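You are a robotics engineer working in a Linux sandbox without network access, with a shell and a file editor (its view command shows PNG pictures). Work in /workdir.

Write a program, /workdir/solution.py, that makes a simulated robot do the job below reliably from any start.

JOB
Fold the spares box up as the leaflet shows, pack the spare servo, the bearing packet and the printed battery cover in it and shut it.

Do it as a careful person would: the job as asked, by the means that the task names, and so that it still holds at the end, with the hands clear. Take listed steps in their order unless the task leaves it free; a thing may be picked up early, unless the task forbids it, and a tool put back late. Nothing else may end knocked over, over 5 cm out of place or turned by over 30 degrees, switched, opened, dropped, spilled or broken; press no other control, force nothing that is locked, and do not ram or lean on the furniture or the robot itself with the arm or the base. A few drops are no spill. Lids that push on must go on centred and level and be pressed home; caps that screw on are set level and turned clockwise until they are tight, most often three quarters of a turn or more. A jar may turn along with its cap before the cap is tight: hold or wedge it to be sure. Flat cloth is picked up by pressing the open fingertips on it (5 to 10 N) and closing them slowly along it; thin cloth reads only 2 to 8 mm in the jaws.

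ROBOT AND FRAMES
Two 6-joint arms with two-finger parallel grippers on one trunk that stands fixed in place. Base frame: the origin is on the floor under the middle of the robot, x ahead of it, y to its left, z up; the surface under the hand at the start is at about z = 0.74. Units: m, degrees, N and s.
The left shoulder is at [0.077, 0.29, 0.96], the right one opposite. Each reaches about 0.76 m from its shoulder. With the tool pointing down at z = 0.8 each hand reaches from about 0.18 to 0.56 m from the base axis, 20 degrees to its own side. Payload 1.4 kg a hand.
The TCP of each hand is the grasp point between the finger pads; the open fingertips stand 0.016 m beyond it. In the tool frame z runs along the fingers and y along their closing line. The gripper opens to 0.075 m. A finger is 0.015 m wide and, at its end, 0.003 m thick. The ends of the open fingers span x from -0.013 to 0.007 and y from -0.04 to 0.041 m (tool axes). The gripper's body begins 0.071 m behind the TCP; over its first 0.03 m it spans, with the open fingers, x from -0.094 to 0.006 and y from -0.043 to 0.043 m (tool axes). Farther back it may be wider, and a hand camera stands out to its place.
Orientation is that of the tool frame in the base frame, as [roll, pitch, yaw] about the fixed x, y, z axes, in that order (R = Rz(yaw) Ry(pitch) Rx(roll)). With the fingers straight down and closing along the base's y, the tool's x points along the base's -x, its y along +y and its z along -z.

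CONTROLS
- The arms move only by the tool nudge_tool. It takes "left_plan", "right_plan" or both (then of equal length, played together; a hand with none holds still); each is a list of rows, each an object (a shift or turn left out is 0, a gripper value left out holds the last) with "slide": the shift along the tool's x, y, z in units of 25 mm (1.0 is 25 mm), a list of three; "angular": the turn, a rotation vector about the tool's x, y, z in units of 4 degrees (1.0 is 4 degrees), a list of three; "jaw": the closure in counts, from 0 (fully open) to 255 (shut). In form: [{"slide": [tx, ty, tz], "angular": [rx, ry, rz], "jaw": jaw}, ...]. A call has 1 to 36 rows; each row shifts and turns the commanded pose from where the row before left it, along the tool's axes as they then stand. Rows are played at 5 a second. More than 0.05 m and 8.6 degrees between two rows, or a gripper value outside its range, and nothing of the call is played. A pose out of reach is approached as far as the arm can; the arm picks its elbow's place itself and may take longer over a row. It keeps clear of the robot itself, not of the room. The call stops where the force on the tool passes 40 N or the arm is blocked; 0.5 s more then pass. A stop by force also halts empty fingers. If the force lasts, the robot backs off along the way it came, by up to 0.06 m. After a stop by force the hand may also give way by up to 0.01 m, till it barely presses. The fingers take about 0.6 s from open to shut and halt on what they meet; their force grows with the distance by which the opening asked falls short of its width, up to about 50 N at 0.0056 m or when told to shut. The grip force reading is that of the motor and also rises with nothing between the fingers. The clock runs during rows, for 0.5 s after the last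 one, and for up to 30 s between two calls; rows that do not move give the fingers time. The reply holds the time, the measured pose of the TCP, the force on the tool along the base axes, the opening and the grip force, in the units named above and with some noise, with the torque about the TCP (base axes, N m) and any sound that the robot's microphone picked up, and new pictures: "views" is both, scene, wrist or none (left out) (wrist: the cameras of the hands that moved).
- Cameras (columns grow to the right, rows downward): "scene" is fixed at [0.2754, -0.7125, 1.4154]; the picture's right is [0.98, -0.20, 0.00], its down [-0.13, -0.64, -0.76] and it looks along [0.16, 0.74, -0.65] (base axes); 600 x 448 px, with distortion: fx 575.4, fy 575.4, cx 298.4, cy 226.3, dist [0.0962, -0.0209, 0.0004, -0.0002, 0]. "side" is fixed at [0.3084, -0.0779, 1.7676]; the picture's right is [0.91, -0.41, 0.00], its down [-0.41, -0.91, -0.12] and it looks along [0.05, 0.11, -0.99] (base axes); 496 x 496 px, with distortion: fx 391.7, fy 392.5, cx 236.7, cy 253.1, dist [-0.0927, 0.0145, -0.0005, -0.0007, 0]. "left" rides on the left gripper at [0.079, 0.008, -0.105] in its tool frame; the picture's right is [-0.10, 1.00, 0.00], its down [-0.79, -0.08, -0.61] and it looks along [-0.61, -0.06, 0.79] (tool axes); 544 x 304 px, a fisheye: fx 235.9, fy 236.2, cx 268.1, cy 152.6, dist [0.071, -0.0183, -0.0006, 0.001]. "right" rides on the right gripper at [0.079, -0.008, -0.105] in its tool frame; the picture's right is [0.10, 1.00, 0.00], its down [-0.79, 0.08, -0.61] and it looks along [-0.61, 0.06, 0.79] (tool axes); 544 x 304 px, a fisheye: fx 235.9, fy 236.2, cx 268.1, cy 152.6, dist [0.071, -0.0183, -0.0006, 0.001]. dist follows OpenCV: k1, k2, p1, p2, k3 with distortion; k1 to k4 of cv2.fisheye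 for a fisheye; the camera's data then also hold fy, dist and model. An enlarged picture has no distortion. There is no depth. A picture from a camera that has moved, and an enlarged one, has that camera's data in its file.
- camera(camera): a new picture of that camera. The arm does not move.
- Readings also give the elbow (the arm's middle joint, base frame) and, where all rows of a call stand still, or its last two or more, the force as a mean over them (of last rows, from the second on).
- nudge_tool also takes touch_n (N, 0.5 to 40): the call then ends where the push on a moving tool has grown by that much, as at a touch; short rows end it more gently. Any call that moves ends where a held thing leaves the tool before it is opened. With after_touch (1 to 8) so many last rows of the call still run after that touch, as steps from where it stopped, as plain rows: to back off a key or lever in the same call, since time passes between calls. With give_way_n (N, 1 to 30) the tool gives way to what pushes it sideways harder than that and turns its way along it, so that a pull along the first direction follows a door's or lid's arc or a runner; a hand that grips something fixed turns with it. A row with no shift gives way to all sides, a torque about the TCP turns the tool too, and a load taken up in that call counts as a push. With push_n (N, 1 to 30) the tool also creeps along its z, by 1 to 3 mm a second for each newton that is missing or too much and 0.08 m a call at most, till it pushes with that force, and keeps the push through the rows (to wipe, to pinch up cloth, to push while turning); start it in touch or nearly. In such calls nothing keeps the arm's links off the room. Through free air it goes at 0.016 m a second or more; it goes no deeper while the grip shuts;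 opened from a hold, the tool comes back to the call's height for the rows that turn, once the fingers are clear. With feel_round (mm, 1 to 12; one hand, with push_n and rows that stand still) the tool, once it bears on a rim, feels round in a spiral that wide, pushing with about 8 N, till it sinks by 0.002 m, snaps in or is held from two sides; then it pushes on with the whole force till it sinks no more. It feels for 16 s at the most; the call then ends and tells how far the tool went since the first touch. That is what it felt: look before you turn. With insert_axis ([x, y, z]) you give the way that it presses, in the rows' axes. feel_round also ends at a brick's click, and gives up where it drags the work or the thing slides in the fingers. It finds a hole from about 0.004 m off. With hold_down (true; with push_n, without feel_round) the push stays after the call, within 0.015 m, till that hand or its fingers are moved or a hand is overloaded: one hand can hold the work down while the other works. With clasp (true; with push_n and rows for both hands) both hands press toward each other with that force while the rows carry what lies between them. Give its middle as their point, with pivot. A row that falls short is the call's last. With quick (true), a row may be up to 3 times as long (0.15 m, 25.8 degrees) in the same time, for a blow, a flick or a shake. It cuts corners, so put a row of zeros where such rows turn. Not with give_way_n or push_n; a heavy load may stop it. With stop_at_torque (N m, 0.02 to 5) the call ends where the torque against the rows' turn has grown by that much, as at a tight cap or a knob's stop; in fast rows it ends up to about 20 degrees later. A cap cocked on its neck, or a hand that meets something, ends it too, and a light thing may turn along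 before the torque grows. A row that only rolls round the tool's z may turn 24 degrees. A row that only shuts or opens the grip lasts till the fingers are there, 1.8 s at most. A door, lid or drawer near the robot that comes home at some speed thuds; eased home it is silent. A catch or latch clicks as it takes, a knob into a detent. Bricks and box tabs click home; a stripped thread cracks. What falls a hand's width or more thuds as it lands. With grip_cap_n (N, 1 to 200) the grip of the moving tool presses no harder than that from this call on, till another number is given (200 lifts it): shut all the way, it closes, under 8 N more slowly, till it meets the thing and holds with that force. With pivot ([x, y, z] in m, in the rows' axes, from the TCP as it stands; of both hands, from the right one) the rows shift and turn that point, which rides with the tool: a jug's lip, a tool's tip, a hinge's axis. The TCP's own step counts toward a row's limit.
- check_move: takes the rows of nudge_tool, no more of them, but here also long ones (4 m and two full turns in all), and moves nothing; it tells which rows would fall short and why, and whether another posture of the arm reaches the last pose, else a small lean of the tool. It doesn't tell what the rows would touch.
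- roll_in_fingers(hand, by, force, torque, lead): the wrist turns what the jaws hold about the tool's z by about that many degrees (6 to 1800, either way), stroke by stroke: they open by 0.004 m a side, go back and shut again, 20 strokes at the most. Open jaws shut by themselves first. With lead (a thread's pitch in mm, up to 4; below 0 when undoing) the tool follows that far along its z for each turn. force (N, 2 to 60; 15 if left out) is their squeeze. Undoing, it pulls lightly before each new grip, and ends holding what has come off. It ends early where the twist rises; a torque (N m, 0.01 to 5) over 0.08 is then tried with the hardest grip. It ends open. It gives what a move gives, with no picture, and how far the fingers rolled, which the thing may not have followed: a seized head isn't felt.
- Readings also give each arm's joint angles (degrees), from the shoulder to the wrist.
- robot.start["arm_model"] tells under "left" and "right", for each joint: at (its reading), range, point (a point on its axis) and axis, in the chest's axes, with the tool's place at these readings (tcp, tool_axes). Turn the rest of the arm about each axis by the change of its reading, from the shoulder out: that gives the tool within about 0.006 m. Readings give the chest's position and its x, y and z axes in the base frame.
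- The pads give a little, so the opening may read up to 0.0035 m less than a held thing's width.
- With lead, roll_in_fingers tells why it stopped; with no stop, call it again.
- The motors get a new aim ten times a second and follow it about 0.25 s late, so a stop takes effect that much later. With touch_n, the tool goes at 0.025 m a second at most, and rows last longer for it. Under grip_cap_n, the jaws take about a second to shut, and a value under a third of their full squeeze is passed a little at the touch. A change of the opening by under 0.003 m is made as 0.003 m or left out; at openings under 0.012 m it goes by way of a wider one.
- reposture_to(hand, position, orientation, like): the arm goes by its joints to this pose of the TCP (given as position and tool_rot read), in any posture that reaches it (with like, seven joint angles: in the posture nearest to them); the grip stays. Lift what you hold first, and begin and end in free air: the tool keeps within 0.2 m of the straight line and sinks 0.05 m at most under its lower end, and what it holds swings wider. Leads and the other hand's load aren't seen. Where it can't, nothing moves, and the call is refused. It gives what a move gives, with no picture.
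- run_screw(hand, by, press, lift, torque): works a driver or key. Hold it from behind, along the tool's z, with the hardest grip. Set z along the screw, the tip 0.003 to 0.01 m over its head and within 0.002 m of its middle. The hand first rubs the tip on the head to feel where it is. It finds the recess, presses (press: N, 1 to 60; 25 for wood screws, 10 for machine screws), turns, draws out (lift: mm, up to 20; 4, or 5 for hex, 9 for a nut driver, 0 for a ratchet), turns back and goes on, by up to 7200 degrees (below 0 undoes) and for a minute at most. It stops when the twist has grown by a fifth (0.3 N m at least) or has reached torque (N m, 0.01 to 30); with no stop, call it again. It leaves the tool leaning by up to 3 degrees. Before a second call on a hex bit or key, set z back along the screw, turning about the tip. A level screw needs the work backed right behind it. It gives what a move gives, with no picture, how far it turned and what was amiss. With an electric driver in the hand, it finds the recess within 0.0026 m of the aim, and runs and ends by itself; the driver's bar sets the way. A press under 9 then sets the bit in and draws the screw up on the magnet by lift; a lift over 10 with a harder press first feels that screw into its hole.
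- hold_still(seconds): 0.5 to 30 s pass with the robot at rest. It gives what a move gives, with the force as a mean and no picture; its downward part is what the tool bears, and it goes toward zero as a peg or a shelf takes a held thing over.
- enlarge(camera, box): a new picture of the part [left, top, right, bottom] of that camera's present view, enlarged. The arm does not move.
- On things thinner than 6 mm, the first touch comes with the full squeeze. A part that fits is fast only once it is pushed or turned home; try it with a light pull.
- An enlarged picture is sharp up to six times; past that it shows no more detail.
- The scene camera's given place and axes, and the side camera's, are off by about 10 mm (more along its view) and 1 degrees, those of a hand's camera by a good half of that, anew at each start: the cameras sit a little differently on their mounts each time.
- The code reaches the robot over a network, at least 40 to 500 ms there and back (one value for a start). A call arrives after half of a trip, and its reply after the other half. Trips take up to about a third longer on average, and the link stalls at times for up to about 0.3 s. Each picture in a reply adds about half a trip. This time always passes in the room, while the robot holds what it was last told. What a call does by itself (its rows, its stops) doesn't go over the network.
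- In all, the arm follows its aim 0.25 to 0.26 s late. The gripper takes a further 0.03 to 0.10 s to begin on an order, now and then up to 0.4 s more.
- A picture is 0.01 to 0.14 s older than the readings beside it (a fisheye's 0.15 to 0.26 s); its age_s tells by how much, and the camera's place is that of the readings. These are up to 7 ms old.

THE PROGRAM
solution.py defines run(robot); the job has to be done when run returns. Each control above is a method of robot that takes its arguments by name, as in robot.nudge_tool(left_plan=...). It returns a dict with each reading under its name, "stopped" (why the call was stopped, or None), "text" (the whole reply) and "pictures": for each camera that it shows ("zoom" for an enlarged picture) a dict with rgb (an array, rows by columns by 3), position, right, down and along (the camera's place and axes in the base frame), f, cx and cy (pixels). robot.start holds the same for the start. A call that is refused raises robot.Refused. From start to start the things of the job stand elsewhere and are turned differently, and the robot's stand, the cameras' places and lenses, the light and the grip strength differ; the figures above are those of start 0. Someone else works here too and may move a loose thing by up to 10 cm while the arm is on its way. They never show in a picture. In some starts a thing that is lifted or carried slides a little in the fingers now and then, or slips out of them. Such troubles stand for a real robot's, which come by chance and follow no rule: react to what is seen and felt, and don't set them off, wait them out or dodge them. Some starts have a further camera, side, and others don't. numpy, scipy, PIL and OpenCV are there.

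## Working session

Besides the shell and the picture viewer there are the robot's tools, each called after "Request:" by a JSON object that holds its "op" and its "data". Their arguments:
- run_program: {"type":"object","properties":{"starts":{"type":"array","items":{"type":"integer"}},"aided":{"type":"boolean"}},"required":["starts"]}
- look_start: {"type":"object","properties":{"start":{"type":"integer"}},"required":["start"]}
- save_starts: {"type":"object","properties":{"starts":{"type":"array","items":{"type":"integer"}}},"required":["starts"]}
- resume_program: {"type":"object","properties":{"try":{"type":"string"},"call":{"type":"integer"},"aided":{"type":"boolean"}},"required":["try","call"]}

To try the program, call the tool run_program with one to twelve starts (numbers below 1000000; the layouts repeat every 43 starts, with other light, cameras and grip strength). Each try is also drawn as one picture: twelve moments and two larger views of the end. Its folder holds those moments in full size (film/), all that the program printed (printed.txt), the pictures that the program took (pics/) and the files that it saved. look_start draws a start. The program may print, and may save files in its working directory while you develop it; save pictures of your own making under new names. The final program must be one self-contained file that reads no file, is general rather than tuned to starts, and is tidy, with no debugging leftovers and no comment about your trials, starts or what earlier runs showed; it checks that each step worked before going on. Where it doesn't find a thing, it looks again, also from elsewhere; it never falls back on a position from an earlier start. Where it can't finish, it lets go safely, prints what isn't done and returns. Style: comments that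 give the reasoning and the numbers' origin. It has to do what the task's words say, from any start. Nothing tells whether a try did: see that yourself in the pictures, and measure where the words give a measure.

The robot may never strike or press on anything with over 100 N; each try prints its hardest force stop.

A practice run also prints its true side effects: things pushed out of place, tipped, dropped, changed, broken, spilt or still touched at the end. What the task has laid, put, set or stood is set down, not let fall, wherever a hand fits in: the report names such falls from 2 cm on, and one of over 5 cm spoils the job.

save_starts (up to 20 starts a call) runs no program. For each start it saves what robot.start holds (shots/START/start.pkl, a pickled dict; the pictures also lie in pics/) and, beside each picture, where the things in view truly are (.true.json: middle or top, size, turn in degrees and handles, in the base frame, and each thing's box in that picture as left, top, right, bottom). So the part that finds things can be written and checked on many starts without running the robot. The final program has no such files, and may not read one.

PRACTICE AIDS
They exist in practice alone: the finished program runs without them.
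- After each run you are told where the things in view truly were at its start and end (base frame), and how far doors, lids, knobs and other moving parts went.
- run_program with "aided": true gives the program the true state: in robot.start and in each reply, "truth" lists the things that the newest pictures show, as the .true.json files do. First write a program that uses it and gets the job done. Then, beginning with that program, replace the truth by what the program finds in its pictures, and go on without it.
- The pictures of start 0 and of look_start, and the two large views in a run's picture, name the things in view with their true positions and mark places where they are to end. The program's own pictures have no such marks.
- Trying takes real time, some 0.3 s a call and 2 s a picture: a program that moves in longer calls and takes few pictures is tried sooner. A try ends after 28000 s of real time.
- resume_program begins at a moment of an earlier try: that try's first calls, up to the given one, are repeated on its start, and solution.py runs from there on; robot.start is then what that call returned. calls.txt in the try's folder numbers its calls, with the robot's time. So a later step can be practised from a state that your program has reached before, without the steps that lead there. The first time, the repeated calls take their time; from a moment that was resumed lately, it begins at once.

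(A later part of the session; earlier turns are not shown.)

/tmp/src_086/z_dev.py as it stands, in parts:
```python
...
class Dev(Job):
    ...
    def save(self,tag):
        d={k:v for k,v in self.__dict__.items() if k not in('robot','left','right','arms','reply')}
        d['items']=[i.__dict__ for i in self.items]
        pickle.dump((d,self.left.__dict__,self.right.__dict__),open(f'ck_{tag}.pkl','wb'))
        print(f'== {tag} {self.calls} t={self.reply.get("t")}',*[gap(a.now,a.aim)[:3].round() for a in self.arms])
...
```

View /workdir/runs/087_start39/film.png

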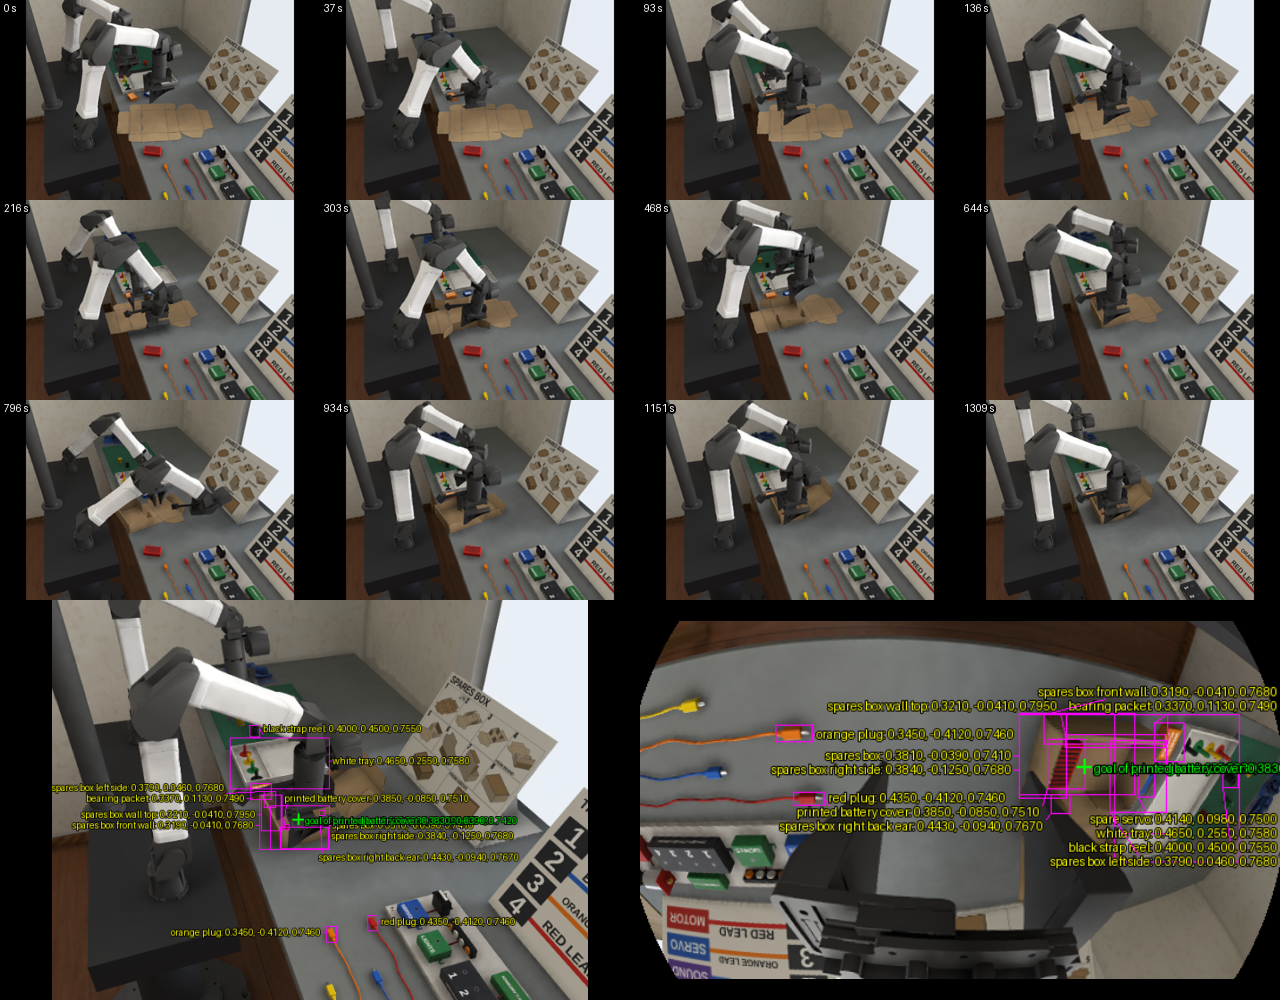

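```bash
cd /workdir && cp solution.py /tmp/final_087.py && ls runs/087_start39 runs/087_start39/film && cat src/d_job.py
```

```text
runs/087_start39:
calls.txt
film
film.png
pics
printed.txt
solution.py

runs/087_start39/film:
00_0s.png
01_37s.png
02_93s.png
03_136s.png
04_216s.png
05_303s.png
06_468s.png
07_644s.png
08_796s.png
09_934s.png
10_1151s.png
11_1309s.png


# --------------------------------------------------------------------- items

class Packer(Worker):
    """Finds, shifts and packs the items."""

    def arm_for(self, M):
        return self.left if M[1, 3] > self.line else self.right

    def room_for(self, item):
        """The cells in which nothing stands but this item."""
        others = [outline for other in self.items if other is not item for outline in other.outlines(other.pose)]
        return self.unblocked & ~BENCH.grow(BENCH.draw(others), 4)

    def grip_on(self, M, turn, lean=0):
        """The pose of the nearer hand on an item that lies at M, its wrist least rolled."""
        facing = self.arm_for(M).facing(M[:3, 3])
        yaw = (yaw_of(M) + turn - facing + 90) % 180 - 90 + facing
        return pose(Rz(yaw) @ Ry(-lean) @ DOWN, (*M[:2, 3], TABLE + 5 + abs(lean) / 10))

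    def finger_places(self, item, M, turn):
        """What the fingers, 16 mm wider than the item, take up at the height of its top."""
        return [laid(self.grip_on(M, turn), oblong(28, 7, -7, s * (item.widths[turn] / 2 + 11))) for s in (1, -1)]

    def has_room(self, item, M, turn, lean=0, spare=0):
        """Whether a hand fits on an item that lies at M, give or take `spare` mm. It keeps 8 mm
        from any raised panel; its sizes are those of hand_solids."""
        if BENCH.meets(BENCH.grow(~self.room_for(item), spare), self.finger_places(item, M, turn)):
            return False
        view = inv(self.grip_on(M, turn, lean)) @ self.box
        rims = np.concatenate([apply(view @ panel, RIM_POINT[RIM_OWNER == k])
                               for k, panel in enumerate(fold(self.angles).values())])
        x, y, up = rims[:, 0], np.abs(rims[:, 1]) - spare, -rims[:, 2]
        fingers = (x > -14 - 0.9 * up - spare) & (x < 14 + spare) & (y < np.minimum(item.widths[turn] / 2 + 19 + 0.3 * up, 60))
        return not np.any((up > 12) & np.where(up < 75, fingers, (np.abs(x) < 108) & (y < 60)))

    def can_grip(self, arm, item, turn, lean=0):
        return item.misses < 2 and self.has_room(item, item.pose, turn, lean) \
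            and self.reaches(arm, self.grip_on(item.pose, turn, lean))

    def pointing(self, arm, points, back=0):
        """Poses, as upright as the arm allows, whose fingers point at the points from `back` mm.
        A steep hand near the table is rolled, or its camera would touch down first. Close to the
        stand only a hand that is square to it fits, and only one that leans out sees past it."""
        tilts = (-15,) * bool(back and points[0][0] < 235) + (0, 15, -15, 28, -28, 38, 48, 56)
        for margin, tilt, yaw in product((9, 0), tilts, (arm.facing(points[0]), 0)):
            R = Rz(yaw) @ Ry(-tilt) @ Rz(90 * arm.side * (tilt > 30 and not back)) @ DOWN
            poses = [pose(R, point - R[:, 2] * back) for point in points]
            if all(self.reaches(arm, M, margin) for M in poses):
                return poses
        raise Stopped('out of reach')

    def find(self, item):
        """Looks at an item from close by, and all over the table where it is not seen there.
        Returns the arm that is to handle it."""
        seen = False
        for ahead in (0, 50, -30):
            arm = self.arm_for(item.pose)
            self.park(self.other(arm))
            pictures = self.view_from({arm: self.pointing(arm, [item.pose[:3, 3]], 125)[0]})
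            near = self.table & (np.linalg.norm(BENCH.points - item.pose[:2, 3], axis=2) < 150)
            close = locate(item, self.mark_card(pictures), near, 0.5)
            if close and (arm is self.arm_for(item.pose) or self.is_packed(item)):
                self.told(item)
                return arm
            seen |= close or locate(item, self.mark_card(self.survey(ahead)), self.table)
        if not seen:
            raise Failed(f'the {item.name} was not found')
        self.note('NOTE seen from afar only')
        self.park()
        return self.arm_for(item.pose)

    def card_cells(self):
        """The cells over which some part of the box stands."""
        return BENCH.draw([laid(self.box @ M, PANELS[name][3]) for name, M in fold(self.angles).items()])

    def spot(self, arm, item, regions, holds=(None,), farthest=450, slid_past=None):
        """A near pose from which an item can be packed, and the hold that takes it there in a
        straight line: one of the given (turn, lean), or None if it is slid past the given cells.
        Each region is worth a detour of 60 mm over the next. An upright hand reaches 450 mm."""
        slid, taken = slid_past is not None, ~self.room_for(item)
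        grips = BENCH.draw([place for other in self.items if other is not item
                            for place in self.finger_places(other, other.pose, other.turn)])
        here = item.outlines(item.pose)[0]
        blocked = ~BENCH.grow(self.unblocked | BENCH.draw([here]), 12)
        handy = np.linalg.norm(BENCH.points - arm.points[0, :2], axis=2) < farthest
        if slid:
            blocked |= BENCH.grow(slid_past | taken, 4) & ~BENCH.grow(BENCH.draw([here]), 8)
            handy &= np.linalg.norm(BENCH.points - item.pose[:2, 3], axis=2) > 25

        def fits(M, hold, spare):
            halfway = np.linalg.norm(M[:2, 3] - arm.points[0, :2]) > 450     # to be moved on from there
            return hold is None or self.has_room(item, M, *hold, spare) \
                and (halfway or self.reaches(arm, pose(p=(-spare, 0, 0)) @ self.grip_on(M, *hold)))

        # An item lands up to 10 mm off its goal, so each mm to spare is worth a detour of 8 mm.
        choices = []
        for (rank, region), spare in product(enumerate(regions), (10, 5, 0)):
            barred = BENCH.grow(taken | grips | ~self.table, 4) | BENCH.grow(~region, 4 + spare)
            free = handy & (BENCH.points[..., 0] > 235 + spare) & ~BENCH.grow(barred, 15)
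            for place in BENCH.points[::2, ::2][free[::2, ::2]]:
                choices.append((np.linalg.norm(place - item.pose[:2, 3]) + 60 * rank - 8 * spare, place, barred, spare))
        choices.sort(key=lambda choice: choice[0])
        for (_, place, barred, spare), yaw in product(choices, [yaw_of(item.pose)] if slid else (0, 90)):
            M = on_table(*place, yaw)
            if self.arm_for(M) is arm and not BENCH.meets(barred, item.outlines(M)) \
                    and not BENCH.meets(blocked, [np.r_[here, item.outlines(M)[0]]]) \
                    and any(fits(M, (item.turn, lean), spare) for lean in (0, -12)):
                for hold in holds:
                    if fits(M, hold, spare):
                        return M, hold
        return None, None

    def draw(self, arm, item, regions):
        """Slides an item that can't be gripped where it lies, under a fingertip, to where it can.
        It might push the card along, so it crosses that only if need be, and only while flat."""
        card, flat = self.card_cells(), max(self.angles.values()) < 25
        item.misses = 0
        nearer = max(np.linalg.norm(item.pose[:2, 3] - arm.points[0, :2]), 510)
        for farthest, cells in ((450, card), (510, card), (min(nearer, 640), card), (510, card & (not flat))):
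            goal, _ = self.spot(arm, item, [*regions, self.table], farthest=farthest, slid_past=cells)
            if goal is not None:
                self.note(f'draw {item.name} {item.pose[:2, 3]} -> {goal[:2, 3]}')
                ahead = np.clip(192 - item.pose[0, 3], 0, 12)    # no fingertip gets nearer than x = 180
                ends = [apply(M, (0, 0, item.size[2])) + (ahead, 0, 0) for M in (item.pose, goal)]
                self.slide({arm: self.pointing(arm, np.linspace(*ends, 5))}, press=7, pull=1.2)
                item.pose = goal
                return

    def take(self, arm, item, turn, lean=0):
        """Grips an item. That counts as a miss until the item has been set down again."""
        grip = self.grip_on(item.pose, turn, lean)
        item.misses += 1
        self.travel({arm: [Way(raised(grip, z), item.widths[turn] + 16) for z in (70, 30)]}, rest=1, grip_cap_n=200)
        self.move({arm: [grip]}, step=5, rest=1)
        self.move({arm: [Way(width=0)]}, rest=5, grip_cap_n=15)
        self.note('grip', arm)
        if arm.width < 15:
            raise Stopped('the grip has missed')

    def bring(self, arm, item, goal, height):
        """Carries a held item to the hand's goal, over things `height` mm high, and sets it down."""
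        first, last = (pose(M[:3, :3], (*M[:2, 3], TABLE + height + 15)) for M in (arm.aim, goal))
        legs = [(first, 12), *((goal @ pose(p=(0, 0, -back)), step)
                               for back, step in ((last[2, 3] - goal[2, 3], 20), (12, 8), (0, 3)))]
        # Half way the hand faces straight out, so that the wrist never turns the long way round.
        if np.linalg.norm(gap(first, last)[3:]) > 100 or arm.solve(last, arm.aim_q)[0][5] * arm.aim_q[5] < -2500:
            between = (first[:3, 3] + last[:3, 3]) / 2
            legs.insert(1, (pose(Rz(arm.facing(between)) @ DOWN, between), 20))
        passed = [(arm.aim, 4)]
        try:
            for M, step in legs:
                self.move({arm: [M]}, step=step, rest=1)
                passed.append((M, step))
        except Stopped:
            with suppress(Stopped):      # what is still held is put back the way it came
                for M, step in reversed(passed):
                    if arm.width > 15:
                        self.move({arm: [M]}, step=step, rest=1)
            raise
        self.note('set down', arm)
        self.move({arm: [Way(width=arm.width + 7)]}, rest=3)
        self.move({arm: [goal @ pose(p=(0, 0, -90))]}, step=12)
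        item.misses = 0

    def shift(self, item, *regions):
        """Moves an item to the nearest place in the regions. A hand that leans out clears the
        robot's stand, and one that leans back reaches farther."""
        arm = self.find(item)
        if self.is_packed(item):
            return
        holds = [(turn, lean) for lean, turn in product((0, -12, 12, 24, 34), item.widths)
                 if self.can_grip(arm, item, turn, lean)]
        goal, hold = self.spot(arm, item, regions, holds) if holds else (None, None)
        if hold:
            self.note(f'shift {item.name} {item.pose[:2, 3]} -> {goal[:2, 3]} hold {hold}')
            self.take(arm, item, *hold)
            self.bring(arm, item, self.grip_on(goal, *hold), 19)
            item.pose = goal
        else:
            self.draw(arm, item, regions)
        self.find(item)

    def pack(self, item):
        """Lays an item into the box. Beside a wall the hand leans 10 degrees, to clear it."""
        arm = self.find(item)
        if self.is_packed(item):
            return
        lean = next((lean for lean in (0, -12, 12) if self.can_grip(arm, item, item.turn, lean)), None)
        if lean is None:
            return self.shift(item, ~self.needed)
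        self.note(f'pack lean {lean}')
        self.take(arm, item, item.turn, lean)
        tilt = 10 * np.sign(item.slot)
        R = Rx(tilt) @ Rz(-item.turn * arm.side) @ DOWN
        self.bring(arm, item, self.box @ tips(3, item.slot, 6 + 0.4 * abs(tilt) + 0.2 * abs(lean), R), 64)
        item.pose = self.box @ pose(p=(3, item.slot, 0))
        self.find(item)


# ----------------------------------------------------------------------- job

class Job(Folder, Packer):

    def safely(self, step):
        """Runs a step and, if a move in it is stopped, draws the hands back."""
        try:
            step()
        except Stopped:
            self.back_off()

    def attempt(self, what, done, action, check=None, tries=3):
        """Repeats an action, and the look that checks it, till it is done."""
        for _ in range(tries):
            if done():
                return
            self.safely(action)
            if check:
                self.safely(check)
        if not done():
            raise Failed(what)

    def choose_line(self):
        """Maps the table and chooses the y along which the box is folded: the hands need 160 mm
        on each side of it, and the items 70 mm more."""
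        pictures, missing = [], self.items
        around = np.linalg.norm(BENCH.points - self.box[:2, 3], axis=2) < 360
        for ahead in (0, 50, -30):
            pictures += self.mark_card(self.survey(ahead))
            missing = [item for item in self.items if not locate(item, pictures, around, 0.62)]
            if not missing:
                break
        else:
            raise Failed(f'the {missing[0].name} was not found')
        self.table = free_table(pictures, self.box, self.items)
        x, y = np.moveaxis(BENCH.points, 2, 0)
        taken = y[~self.table & (x > 330) & (x < 560)]
        self.line = min(range(-80, 21, 5), key=lambda line: np.sum(np.abs(taken - line + 4) < 226) + abs(line))
        beside = np.abs(y[0] - self.line) < 220
        edge = np.percentile(x[:, 0][self.table[:, beside].argmax(0)], 70)
        self.table &= x > edge - 6       # the blank may overhang the table's front edge
        self.unblocked = self.table | (x < edge + 12)
        # The card's own sweep, the fingers at the sides and wings, and the hand under the flap.
        self.needed = BENCH.draw([oblong(*size, x, self.line + v) for *size, x, v in (
            (550, 292, 385, 0), (60, 320, 347, 0), (50, 300, 485, 0), (150, 205, 555, -102))])

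    def clear(self, area, *regions):
        """Moves the items that are in an area into one of the regions; True if there were any."""

        def out(item):
            outlines = item.outlines(item.pose)
            return self.is_packed(item) or not BENCH.meets(area, outlines) \
                or any(not BENCH.meets(~region, outlines) for region in regions)

        in_the_way = [item for item in self.items if not out(item)]
        for item in in_the_way:
            with suppress(Failed):       # the area has a margin, so the next step may still work
                self.attempt(f'the {item.name} is in the way', lambda: out(item), lambda: self.shift(item, *regions), tries=5)
        if in_the_way:
            self.park()
            self.look()
        return bool(in_the_way)

    def place_box(self, x, yaw=0):
        """Brings the box onto the line, turned by yaw, with no item in the way."""
        goal = on_table(x, self.line, yaw)

        def placed():
            off = gap(self.box, goal)
            roofed = self.angles['back'] + self.angles['lid'] > 105      # the lid is in the hand's way
            return roofed or abs(off[0]) < 10 and abs(off[1]) < 14 and abs(off[5]) < 4

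        def slide():
            if max(self.angles['left side'], self.angles['right side']) > 60:
                return self.carry(goal)
            # Items in the blank's path are moved aside or, for want of room, ride on its middle.
            path = BENCH.grow(BENCH.draw([outline for M in route(self.box, goal) for outline in blank_outlines(M)]), 5)
            deck = BENCH.draw([laid(self.box, oblong(250, 170, 105))])
            self.clear(path, ~path & ~self.needed, ~path, deck)
            riders = {item: inv(self.box) @ item.pose for item in self.items if BENCH.meets(deck, item.outlines(item.pose))}
            self.drag(route(self.box, goal))
            for item, M in riders.items():
                item.pose = self.box @ M

        self.attempt('the box could not be put straight', placed, slide, self.look, 4)
        self.clear(self.needed, ~self.needed)

    def crease(self, x, action, least, expected, u=0, yaw=0):
        """Folds with the box at x till the creases stand at {name: least degrees}. The action
        is expected to leave {name: degrees}; all of those are then measured."""

        def act():
            self.place_box(x, yaw)
            action()
            self.angles.update(expected)

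        self.attempt(f'the {" and ".join(least)} did not stay folded',
                     lambda: all(self.angles[name] >= angle for name, angle in least.items()),
                     act, lambda: self.look(*expected, u=u), 4)

    def fold_box(self):
        left, right = self.arms
        for arm in (right, left):
            side, front, back = (f'{arm.name} {part}' for part in ('side', 'front ear', 'back ear'))
            self.crease(335, lambda: self.fold_side(arm), {side: 74}, {side: 84, front: -30, back: -30})
        self.save('sides')
        for arm, end, action in ((left, 'back', self.fold_back_ear), (right, 'back', self.fold_back_ear),
                                 (right, 'front', self.fold_front_ear), (left, 'front', self.fold_front_ear)):
            ear = f'{arm.name} {end} ear'
            self.crease(335 if end == 'back' else 374, lambda: action(arm), {ear: 78}, {ear: 89, arm.name + ' side': 80})
        self.save('ears')
        self.crease(378, self.crease_front, {'front': 22}, {'front': 35, 'left side': 84, 'right side': 84}, -40)
        self.save('tipped')
        self.crease(378, lambda: self.roll_front(right), {'front': 80, 'inner': 70},
                    {'front': 90, 'top': 90, 'inner': 90, 'left side': 90, 'right side': 90}, -20)
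        for arm in self.arms:
            if self.clicks < 2:          # each of the two tabs clicks as it goes home
                self.safely(lambda: self.seat_tabs(arm))
                self.park(arm)
        self.save('front')
        # Flap and wings are creased while the lid still lies on the table, which backs it.
        # The lid points to the middle between the shoulders, so that both hands reach its wings.
        yaw = -self.line / 9
        swept = [oblong(380, 215, 100), oblong(130, 300, 175), oblong(150, 205, 260, -102)]
        self.needed = BENCH.draw([laid(on_table(295, self.line, yaw), outline) for outline in swept])
        self.clear(self.needed, ~self.needed)
        self.crease(295, lambda: self.crease_flap(right), {'flap': 30}, {'flap': 50}, 170, yaw)
        self.save('flap')
        for arm in (right, left):
            wing = arm.name + ' wing'
            self.crease(295, lambda: self.fold_wing(arm), {wing: 84}, {wing: 94}, 150, yaw)
            with suppress(Failed):       # under 89 degrees it is likely to land on its side wall
                self.crease(295, lambda: self.fold_wing(arm), {wing: 90}, {wing: 94}, 150, yaw)
        self.save('wings')
        # The box is now narrow and may come near enough to the middle for both hands to reach in.
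        self.line = np.clip(self.line, -40, 0)
        self.needed = BENCH.draw([oblong(450, 210, 425, self.line)]) | BENCH.grow(self.card_cells(), 20)
        # Far items are fetched now, before the lid stands in the arm's way.
        far = np.min([np.linalg.norm(BENCH.points - arm.points[0, :2], axis=2) for arm in self.arms], 0) > 560
        self.clear(self.needed | far, ~self.needed & ~far)
        self.crease(378, self.crease_back, {'back': 22}, {'back': 30}, 60)
        self.save('open')

    def pack_box(self):

        def check():
            self.park()
            self.look('back', u=20)

        for item in self.items:
            self.attempt(f'the {item.name} is not in the box', lambda: self.is_packed(item),
                         lambda: self.pack(item), check, 8)
        self.save('packed')

    def shut_box(self):

        def shut():
            self.swing_lid(self.right)
            self.tuck_flap(self.left)

        self.crease(378, shut, {'back': 80, 'lid': 80}, {'back': 88, 'lid': 91, 'flap': 85})
        self.save('shut')
```

```bash
cd /workdir && python3 - <<'E'
from PIL import Image, ImageDraw
import glob
ims=[]
for s in [31,32,33,34,35,36,37,38,40,41,42]:
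    f=sorted(glob.glob(f'runs/087_start{s}/film/*.png'))[-1]
    im=Image.open(f).convert('RGB'); 
    w,h=im.size
    im=im.crop((int(w*.2),int(h*.25),int(w*.8),int(h*.85))).resize((400,300))
    ImageDraw.Draw(im).text((5,5),str(s),fill='yellow'); ims.append(im)
M=Image.new('RGB',(1600,900))
for i,im in enumerate(ims): M.paste(im,((i%4)*400,(i//4)*300))
M.save('/tmp/a.png')
E
./mk.sh x17; cat src/z_dev.py; cat lp
```

```text
# ---- dev harness
import builtins, pickle, time, traceback
np.set_printoptions(precision=1, suppress=True, linewidth=200)
_log=open('log.txt','a')
def print(*a,**k): builtins.print(*a,**k,file=_log); _log.flush()
SHORT={'left side':'Ls','right side':'Rs','left front ear':'Lfe','right front ear':'Rfe','left back ear':'Lbe','right back ear':'Rbe','front wall':'fr','wall top':'top','inner wall':'in','back wall':'bk','lid':'lid','left lid wing':'Lw','right lid wing':'Rw','lid flap':'fl'}
NAME={'front wall':'front','wall top':'top','inner wall':'inner','back wall':'back','left lid wing':'left wing','right lid wing':'right wing','lid flap':'flap'}
SH2={NAME.get(k,k):v for k,v in SHORT.items()}
_row=Arm.row
def _checked(self,target,wrench,o):
    q,miss=self.solve(target,self.aim_q); w=self.__dict__.setdefault('worst',[0,180])
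    w[0]=max(w[0],miss); w[1]=min(w[1],q[2]); return _row(self,target,wrench,o)
Arm.row=_checked
SHOTS=[]; JOB=[]
_pinit=Picture.__init__
def _rec(self,data,arm=None):
    _pinit(self,data,arm)
    if arm and JOB:
        j=JOB[0]; SHOTS.append(dict(data=data,arm=arm.name,q=arm.q,reading=arm.reading,width=arm.width,call=j.calls,tag=j.__dict__.get('tag'),truth=dict(j.truth),fresh=set(j.fresh),box=j.box,angles=dict(j.angles),X=j.X))
Picture.__init__=_rec
class Dev(Job):
    calls=0; X=np.eye(4); quiet=()
    def call(self,control,**k):
        r=super().call(control,**k); self.calls+=1; self.absorb(r)
        for a in self.arms:
            w=a.__dict__.pop('worst',None)
            if w and (w[0]>1.5 or w[1]<36): print(f'   REACH {self.calls} {a.name} miss {w[0]:.0f} elbow {w[1]:.0f} q{a.q.round()}')
        ex=[l for l in r.get('text','').split('\n') if not l.startswith(('t:','left_','right_','chest','left joints','right joints','stops so far','stopped'))]
        if (ex and control not in('enlarge','camera','check_move')) or r.get('stopped'): print('   NOTE',self.calls,(r.get('stopped') or '')[:90],' '.join(ex).replace('approached as far as the arm can','')[:150])
        return r
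    def absorb(self,r):
        if 'truth' in r:
            self.fresh=set()
            for t in r['truth'] or []: self.truth[t['name']]=t; self.fresh.add(t['name'])
    def true_box(self):
        t=self.truth['spares box']; yaw=t['yaw']+90
        s=self.truth.get('spares box right side') or self.truth.get('spares box left side')
        for n,sg in (('right',-1),('left',1)):
            if f'spares box {n} side' in self.fresh:
                a=vec(self.truth[f'spares box {n} side']['axis'])*sg; y2=np.degrees(np.arctan2(a[1],a[0])); yaw=(yaw+y2)/2 if abs(yaw-y2)<2 else yaw; break
        return self.X@on_table(t['centre'][0]*1e3,t['centre'][1]*1e3,yaw)
    def true_angles(self):
        return {NAME.get(n[11:],n[11:]):t['now'] for n,t in self.truth.items() if n.startswith('spares box ') and 'now' in t}
    def cheat(self): self.box=self.true_box(); self.angles={**self.angles,**self.true_angles()}
    def told(self,item):
        n={'battery cover':'printed battery cover','servo':'spare servo'}.get(item.name,item.name); t=self.truth.get(n)
        if t:
            T=self.X@on_table(*vec(t['centre'][:2])*1e3,t['yaw']+(90 if n[0]=='p' else 0)); d=gap(T,item.pose)
            print(f"{self.calls} {item.name.split()[-1]} {item.pose[:2,3].round()} {yaw_of(item.pose):.0f} e{d[:2].round()}{(d[5]+90)%180-90:.0f}"+(f" t{t['tilt']}" if t['tilt']>5 else ''))
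    def tell(self,tag,arm):
        t=self.true_angles()
        if 'flap' not in t: return
        M=fold(t)['flap']; P,Q=(apply(inv(self.true_box())@arm.now,(0,s*arm.width/2,0)) for s in (-1,1)); p=apply(inv(M),P)
        self.note(f"{tag} r{p[0]-232.5:.0f} off{-p[2]:.0f} end{apply(M,(279,0,0))[[0,2]].round()} P{P[[0,2]].round()} Q{Q[[0,2]].round()}")
    def back_off(self): print('   BACK OFF',[l.split(', in ')[-1] for l in traceback.format_exc().split('\n') if ', in ' in l][-3:-1],traceback.format_exc().strip().split('\n')[-1][19:50]); super().back_off()
    def note(self,tag,*arms,doubted=None):
        s=f'{self.calls} {tag}'; self.tag=tag; B=self.box
        if doubted is not None:
            t=self.true_angles(); s+=''.join(f" {SH2[n]}={self.angles[n]:.0f}"+(f"({t[n]:.0f})" if abs(t.get(n,self.angles[n])-self.angles[n])>4 else '') for n in doubted if n!='top')+' ;'
        if 'spares box' in self.truth:
            B=self.true_box(); t=self.truth['spares box']; last=self.__dict__.setdefault('last',{})
            for n,e in sorted(self.truth.items()):
                if n.startswith('spares') and n[11:] in SHORT and n in self.fresh and abs(e['now']-last.get(n,0))>(0.7 if abs(e['now'])<5 else 2.5):
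                    s+=f" {SHORT[n[11:]]}{e['now']:.0f}"; last[n]=e['now']
            d=gap(self.box,B)[[0,1,5]]
            if np.abs(d).max()>1.9: s+=f" db{d.round()}"
            if t['tilt']>1: s+=f" t{t['tilt']}"
        for a in arms:
            M=inv(B)@a.now; lag=gap(a.now,a.aim)[:3]
            s+=f" |{a.name[0].upper()}{M[:3,3].round()}"+(f" lag{lag.round()}" if np.abs(lag).max()>4 else '')+f" w{a.width:.0f} F{a.force.round()}"
        print(s)
    def snap(self,where=(0,0,30),half=110,cam='scene'):
        c=Picture(self.cams[cam]); u,v=c.pixels(apply(inv(c.pose),apply(self.box,where))); H,W=c.rgb.shape[:2]; hv=half*H/W
        u=np.clip(u,half,W-half); v=np.clip(v,hv,H-hv)
        self.call('enlarge',camera=cam,box=[int(u-half),int(v-hv),int(u+half),int(v+hv)])
    def save(self,tag):
        d={k:v for k,v in self.__dict__.items() if k not in('robot','left','right','arms','reply')}
        d['items']=[i.__dict__ for i in self.items]
        pickle.dump((d,self.left.__dict__,self.right.__dict__),open(f'ck_{tag}.pkl','wb'))
        print(f'== {tag} {self.calls} t={self.reply.get("t")}',*[gap(a.now,a.aim)[:3].round() for a in self.arms])
def begin(robot,ck=None):
    if ck is None:
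        j=Dev(robot); j.truth={}; j.fresh=set(); j.absorb(robot.start); j.cams=dict(robot.start['pictures']); JOB.append(j); return j
    d,l,r=pickle.load(open(ck,'rb')); j=Dev.__new__(Dev); j.__dict__.update(d); j.items=list_items(); [i.__dict__.update(e) for i,e in zip(j.items,d['items'])]; j.robot=robot; j.reply=robot.start
    j.left,j.right=Arm.__new__(Arm),Arm.__new__(Arm); j.left.__dict__.update(l); j.right.__dict__.update(r); j.arms=(j.left,j.right)
    j.absorb(robot.start); JOB.append(j)
    for c in ('left','right','side','scene'):
        if c in j.cams: j.call('camera',camera=c)
    j.calls=d['calls']+len(j.cams); j.note('resumed')
    return j
def run(robot):
    t0=time.time()
    try: experiment(robot)
    except Failed as e: print('FAILED',e)
    except Exception: print(traceback.format_exc())
    print('real',round(time.time()-t0))
    if SHOTS: pickle.dump((SHOTS,[a.__dict__ for a in JOB[0].arms]),open('dump.pkl','wb'))
#!/bin/sh
# problems only: ./lp [context] [run number]
n=${2:-$(ls -d runs/* | tail -1 | sed 's/runs\///;s/_.*//')}
for x in runs/${n}_*; do echo "# $x $(grep -c stroke $x/log.txt) strokes, $(grep -c LOOK $x/log.txt) looks, $(grep '^==' $x/log.txt | awk '{printf "%s:%s ",$2,$3}')"
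sed -e "s/  */ /g" -e "s/\.\([] ]\)/\1/g" -e "s/-0\([] ]\)/0\1/g" -e 's/\[ /[/g' $x/log.txt | grep -E -B${1:-1} "NOTE|BACK|FAILED|DONE|Error|REACH.*miss ([5-9]|[0-9][0-9])|^real" | grep -v '^--' | cut -c1-150 | head -${3:-24}; done
```

View /tmp/a.png

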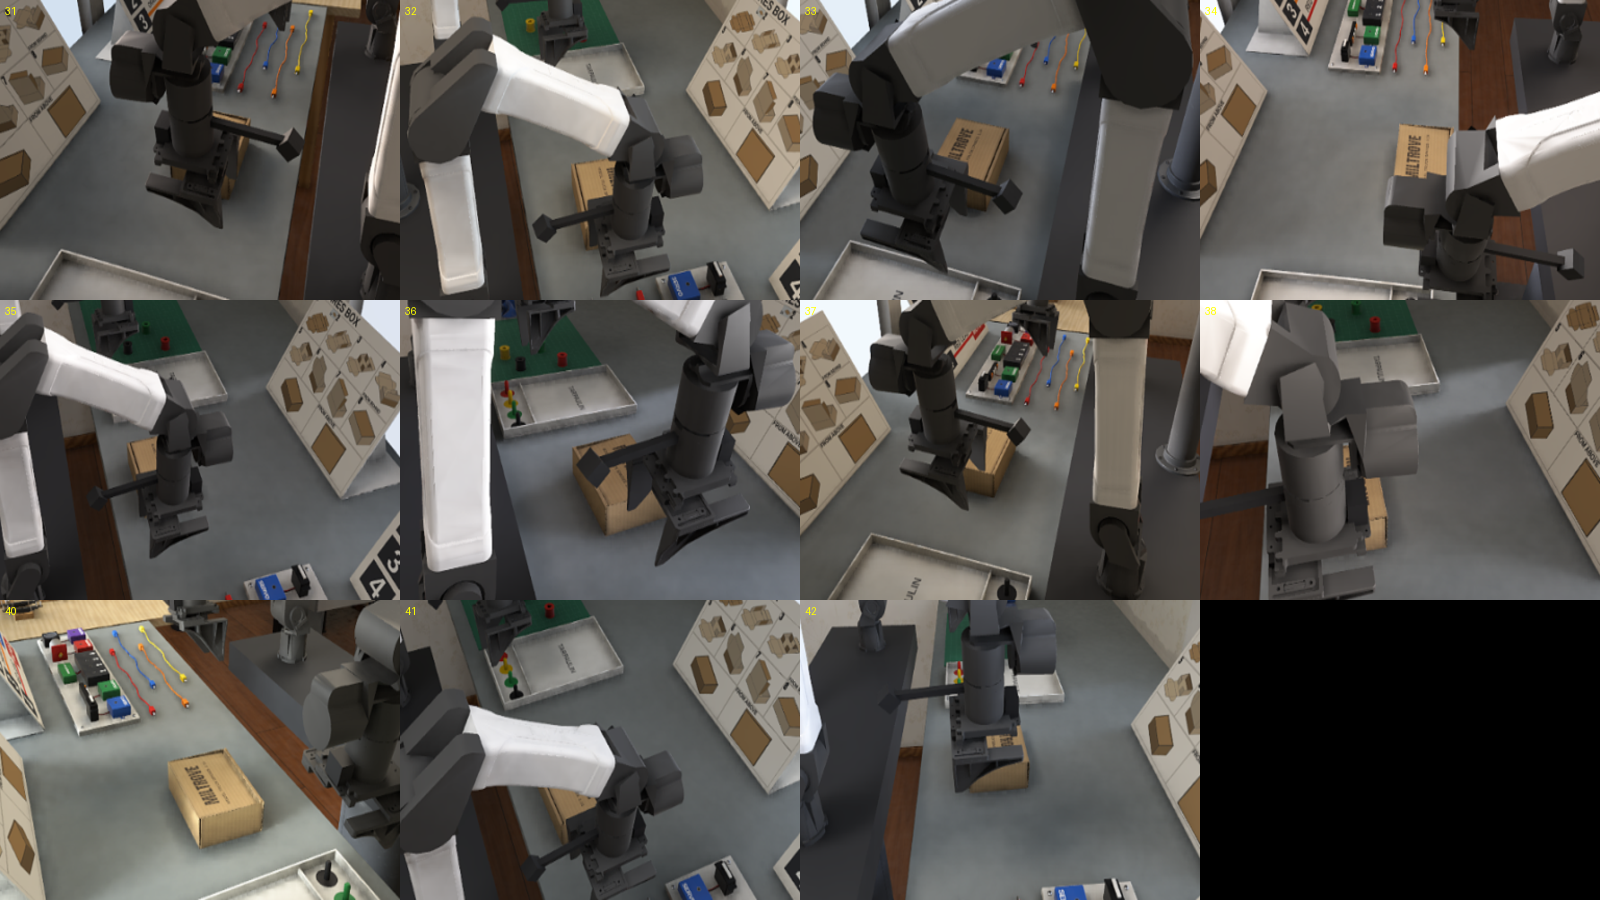

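Request:
{"op": "run_program", "data": {"starts": [39,40], "aided": true}}

```text
start 39: the program ran to its end; ended at 1086 s after 464 calls; force stops 0; side effects: none; picture: runs/088_start39/film.png
truly, at the start (base frame, m): spares box middle [0.391, -0.124, 0.741], turned -105.0 degrees; spare servo middle [0.435, 0.097, 0.75], turned -59.0 degrees; spares box inside top [0.392, -0.124, 0.742], turned -105.0 degrees; bearing packet middle [0.34, 0.097, 0.749], turned 99.0 degrees; printed battery cover middle [0.322, -0.318, 0.749], turned -118.0 degrees; spares box right side middle [0.361, -0.233, 0.741], turned to -0.0 degrees (shut 90.0, open 0.0); spares box right front ear middle [0.276, -0.209, 0.741], turned to -0.0 degrees (shut 90.0, open 0.0); spares box left front ear middle [0.335, 0.008, 0.741], turned to -0.0 degrees (shut 90.0, open 0.0); spares box front wall middle [0.305, -0.101, 0.741], turned to -0.0 degrees (shut 90.0, open 0.0); spares box right back ear middle [0.447, -0.256, 0.741], turned to 0.0 degrees (shut 90.0, open 0.0); spares box wall top middle [0.277, -0.093, 0.741], turned to -0.0 degrees (shut 90.0, open 0.0); spares box inner wall middle [0.249, -0.085, 0.741], turned to -0.0 degrees (shut 90.0, open 0.0); spares box back wall middle [0.477, -0.148, 0.741], turned to -0.0 degrees (shut 90.0, open 0.0); spares box left side middle [0.421, -0.015, 0.741], turned to -0.0 degrees (shut 90.0, open 0.0); spares box right lid wing middle [0.536, -0.27, 0.741], turned to 0.0 degrees (shut 90.0, open 0.0); orange plug middle [0.345, -0.412, 0.746], turned -90.0 degrees
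truly, at the end (base frame, m): spares box middle [0.385, -0.037, 0.741], turned -91.0 degrees; spare servo middle [0.392, 0.014, 0.752], turned 0.0 degrees; spares box inside top [0.386, -0.037, 0.742], turned -91.0 degrees; bearing packet middle [0.384, -0.034, 0.751], turned -1.0 degrees; printed battery cover middle [0.388, -0.085, 0.751], turned -91.0 degrees; spares box right side middle [0.383, -0.123, 0.768], turned to 90.4 degrees (shut 90.0, open 0.0); orange plug middle [0.345, -0.412, 0.746], turned -90.0 degrees; spares box right lid wing middle [0.387, -0.118, 0.772], turned to 94.4 degrees (shut 90.0, open 0.0); white tray middle [0.465, 0.255, 0.758], turned -90.0 degrees; red plug middle [0.435, -0.412, 0.746], turned -90.0 degrees; spares box wall top middle [0.325, -0.036, 0.795], turned to 88.2 degrees (shut 90.0, open 0.0); black strap reel middle [0.4, 0.45, 0.755], turned -90.0 degrees; spares box right back ear middle [0.444, -0.095, 0.768], turned to 89.5 degrees (shut 90.0, open 0.0); spares box front wall middle [0.322, -0.036, 0.768], turned to 89.5 degrees (shut 90.0, open 0.0); spares box inner wall middle [0.327, -0.036, 0.769], turned to 91.0 degrees (shut 90.0, open 0.0); spares box lid middle [0.39, -0.037, 0.792], turned to 95.1 degrees (shut 90.0, open 0.0)
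truly, parts that move: spares box right side turns from 90 (shut) to 0 (open) degrees: -0 at the start, -0 to 162.8 on the way, 90.4 at the end; spares box right front ear turns from 90 (shut) to 0 (open) degrees: -0 at the start, -72 to 162.7 on the way, 89.6 at the end; spares box left front ear turns from 90 (shut) to 0 (open) degrees: -0 at the start, -65.9 to 163.7 on the way, 89.6 at the end; spares box front wall turns from 90 (shut) to 0 (open) degrees: -0 at the start, -0.2 to 90.5 on the way, 89.5 at the end; spares box right back ear turns from 90 (shut) to 0 (open) degrees: 0 at the start, -74.6 to 172.1 on the way, 89.5 at the end; spares box wall top turns from 90 (shut) to 0 (open) degrees: -0 at the start, -0 to 102 on the way, 88.2 at the end; spares box inner wall turns from 90 (shut) to 0 (open) degrees: -0 at the start, -0 to 108.2 on the way, 91 at the end; spares box back wall turns from 90 (shut) to 0 (open) degrees: -0 at the start, -1.8 to 90.4 on the way, 87.9 at the end

start 40: the program ran to its end; ended at 1126 s after 715 calls; force stops 0; side effects: none; picture: runs/088_start40/film.png
truly, at the start (base frame, m): spares box middle [0.353, -0.114, 0.741], turned -115.0 degrees; spare servo middle [0.427, 0.097, 0.75], turned 24.0 degrees; spares box inside top [0.354, -0.114, 0.742], turned -115.0 degrees; bearing packet middle [0.593, 0.071, 0.749], turned 165.0 degrees; printed battery cover middle [0.396, -0.318, 0.749], turned -55.0 degrees; black strap reel middle [0.35, 0.45, 0.755], turned -90.0 degrees; spares box right back ear middle [0.386, -0.253, 0.741], turned to 0.0 degrees (shut 90.0, open 0.0); spares box right side middle [0.305, -0.216, 0.741], turned to -0.0 degrees (shut 90.0, open 0.0); red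 strap reel middle [0.47, 0.44, 0.755], turned -90.0 degrees; spares box back wall middle [0.434, -0.151, 0.741], turned to -0.0 degrees (shut 90.0, open 0.0); spares box right lid wing middle [0.471, -0.281, 0.741], turned to 0.0 degrees (shut 90.0, open 0.0); spares box right front ear middle [0.225, -0.179, 0.741], turned to -0.0 degrees (shut 90.0, open 0.0); spares box lid middle [0.511, -0.187, 0.741], turned to -0.0 degrees (shut 90.0, open 0.0); spares box front wall middle [0.272, -0.076, 0.741], turned to -0.0 degrees (shut 90.0, open 0.0); red plug middle [0.385, -0.412, 0.746], turned -90.0 degrees; spares box wall top middle [0.245, -0.064, 0.741], turned to -0.0 degrees (shut 90.0, open 0.0)
truly, at the end (base frame, m): spares box middle [0.382, -0.045, 0.741], turned -92.0 degrees; spare servo middle [0.388, 0.003, 0.752], turned -7.0 degrees; spares box inside top [0.384, -0.045, 0.742], turned -92.0 degrees; bearing packet middle [0.385, -0.045, 0.751], turned 179.0 degrees; printed battery cover middle [0.389, -0.092, 0.751], turned -90.0 degrees; white tray middle [0.415, 0.255, 0.758], turned -90.0 degrees; orange plug middle [0.295, -0.412, 0.746], turned -90.0 degrees; spares box right side middle [0.379, -0.131, 0.768], turned to 90.1 degrees (shut 90.0, open 0.0); spares box right lid wing middle [0.383, -0.126, 0.772], turned to 94.5 degrees (shut 90.0, open 0.0); spares box right front ear middle [0.32, -0.099, 0.768], turned to 89.6 degrees (shut 90.0, open 0.0); red plug middle [0.385, -0.412, 0.746], turned -90.0 degrees; black strap reel middle [0.35, 0.45, 0.755], turned -90.0 degrees; spares box wall top middle [0.322, -0.043, 0.795], turned to 87.7 degrees (shut 90.0, open 0.0); spares box right back ear middle [0.44, -0.104, 0.768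], turned to 89.5 degrees (shut 90.0, open 0.0); spares box front wall middle [0.32, -0.043, 0.768], turned to 89.5 degrees (shut 90.0, open 0.0); spares box inner wall middle [0.325, -0.043, 0.769], turned to 91.6 degrees (shut 90.0, open 0.0)
truly, parts that move: spares box right back ear turns from 90 (shut) to 0 (open) degrees: 0 at the start, -74.7 to 172.1 on the way, 89.5 at the end; spares box right side turns from 90 (shut) to 0 (open) degrees: -0 at the start, -0 to 162.8 on the way, 90.1 at the end; spares box back wall turns from 90 (shut) to 0 (open) degrees: -0 at the start, -1.7 to 90.5 on the way, 87.9 at the end; spares box right lid wing turns from 90 (shut) to 0 (open) degrees: 0 at the start, 0 to 172 on the way, 94.5 at the end; spares box right front ear turns from 90 (shut) to 0 (open) degrees: -0 at the start, -72 to 163 on the way, 89.6 at the end; spares box lid turns from 90 (shut) to 0 (open) degrees: -0 at the start, -0.3 to 95.1 on the way, 95 at the end; spares box front wall turns from 90 (shut) to 0 (open) degrees: -0 at the start, -0 to 90.4 on the way, 89.5 at the end; spares box wall top turns from 90 (shut) to 0 (open) degrees: -0 at the start, -0 to 99.7 on the way, 87.7 at the end
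```

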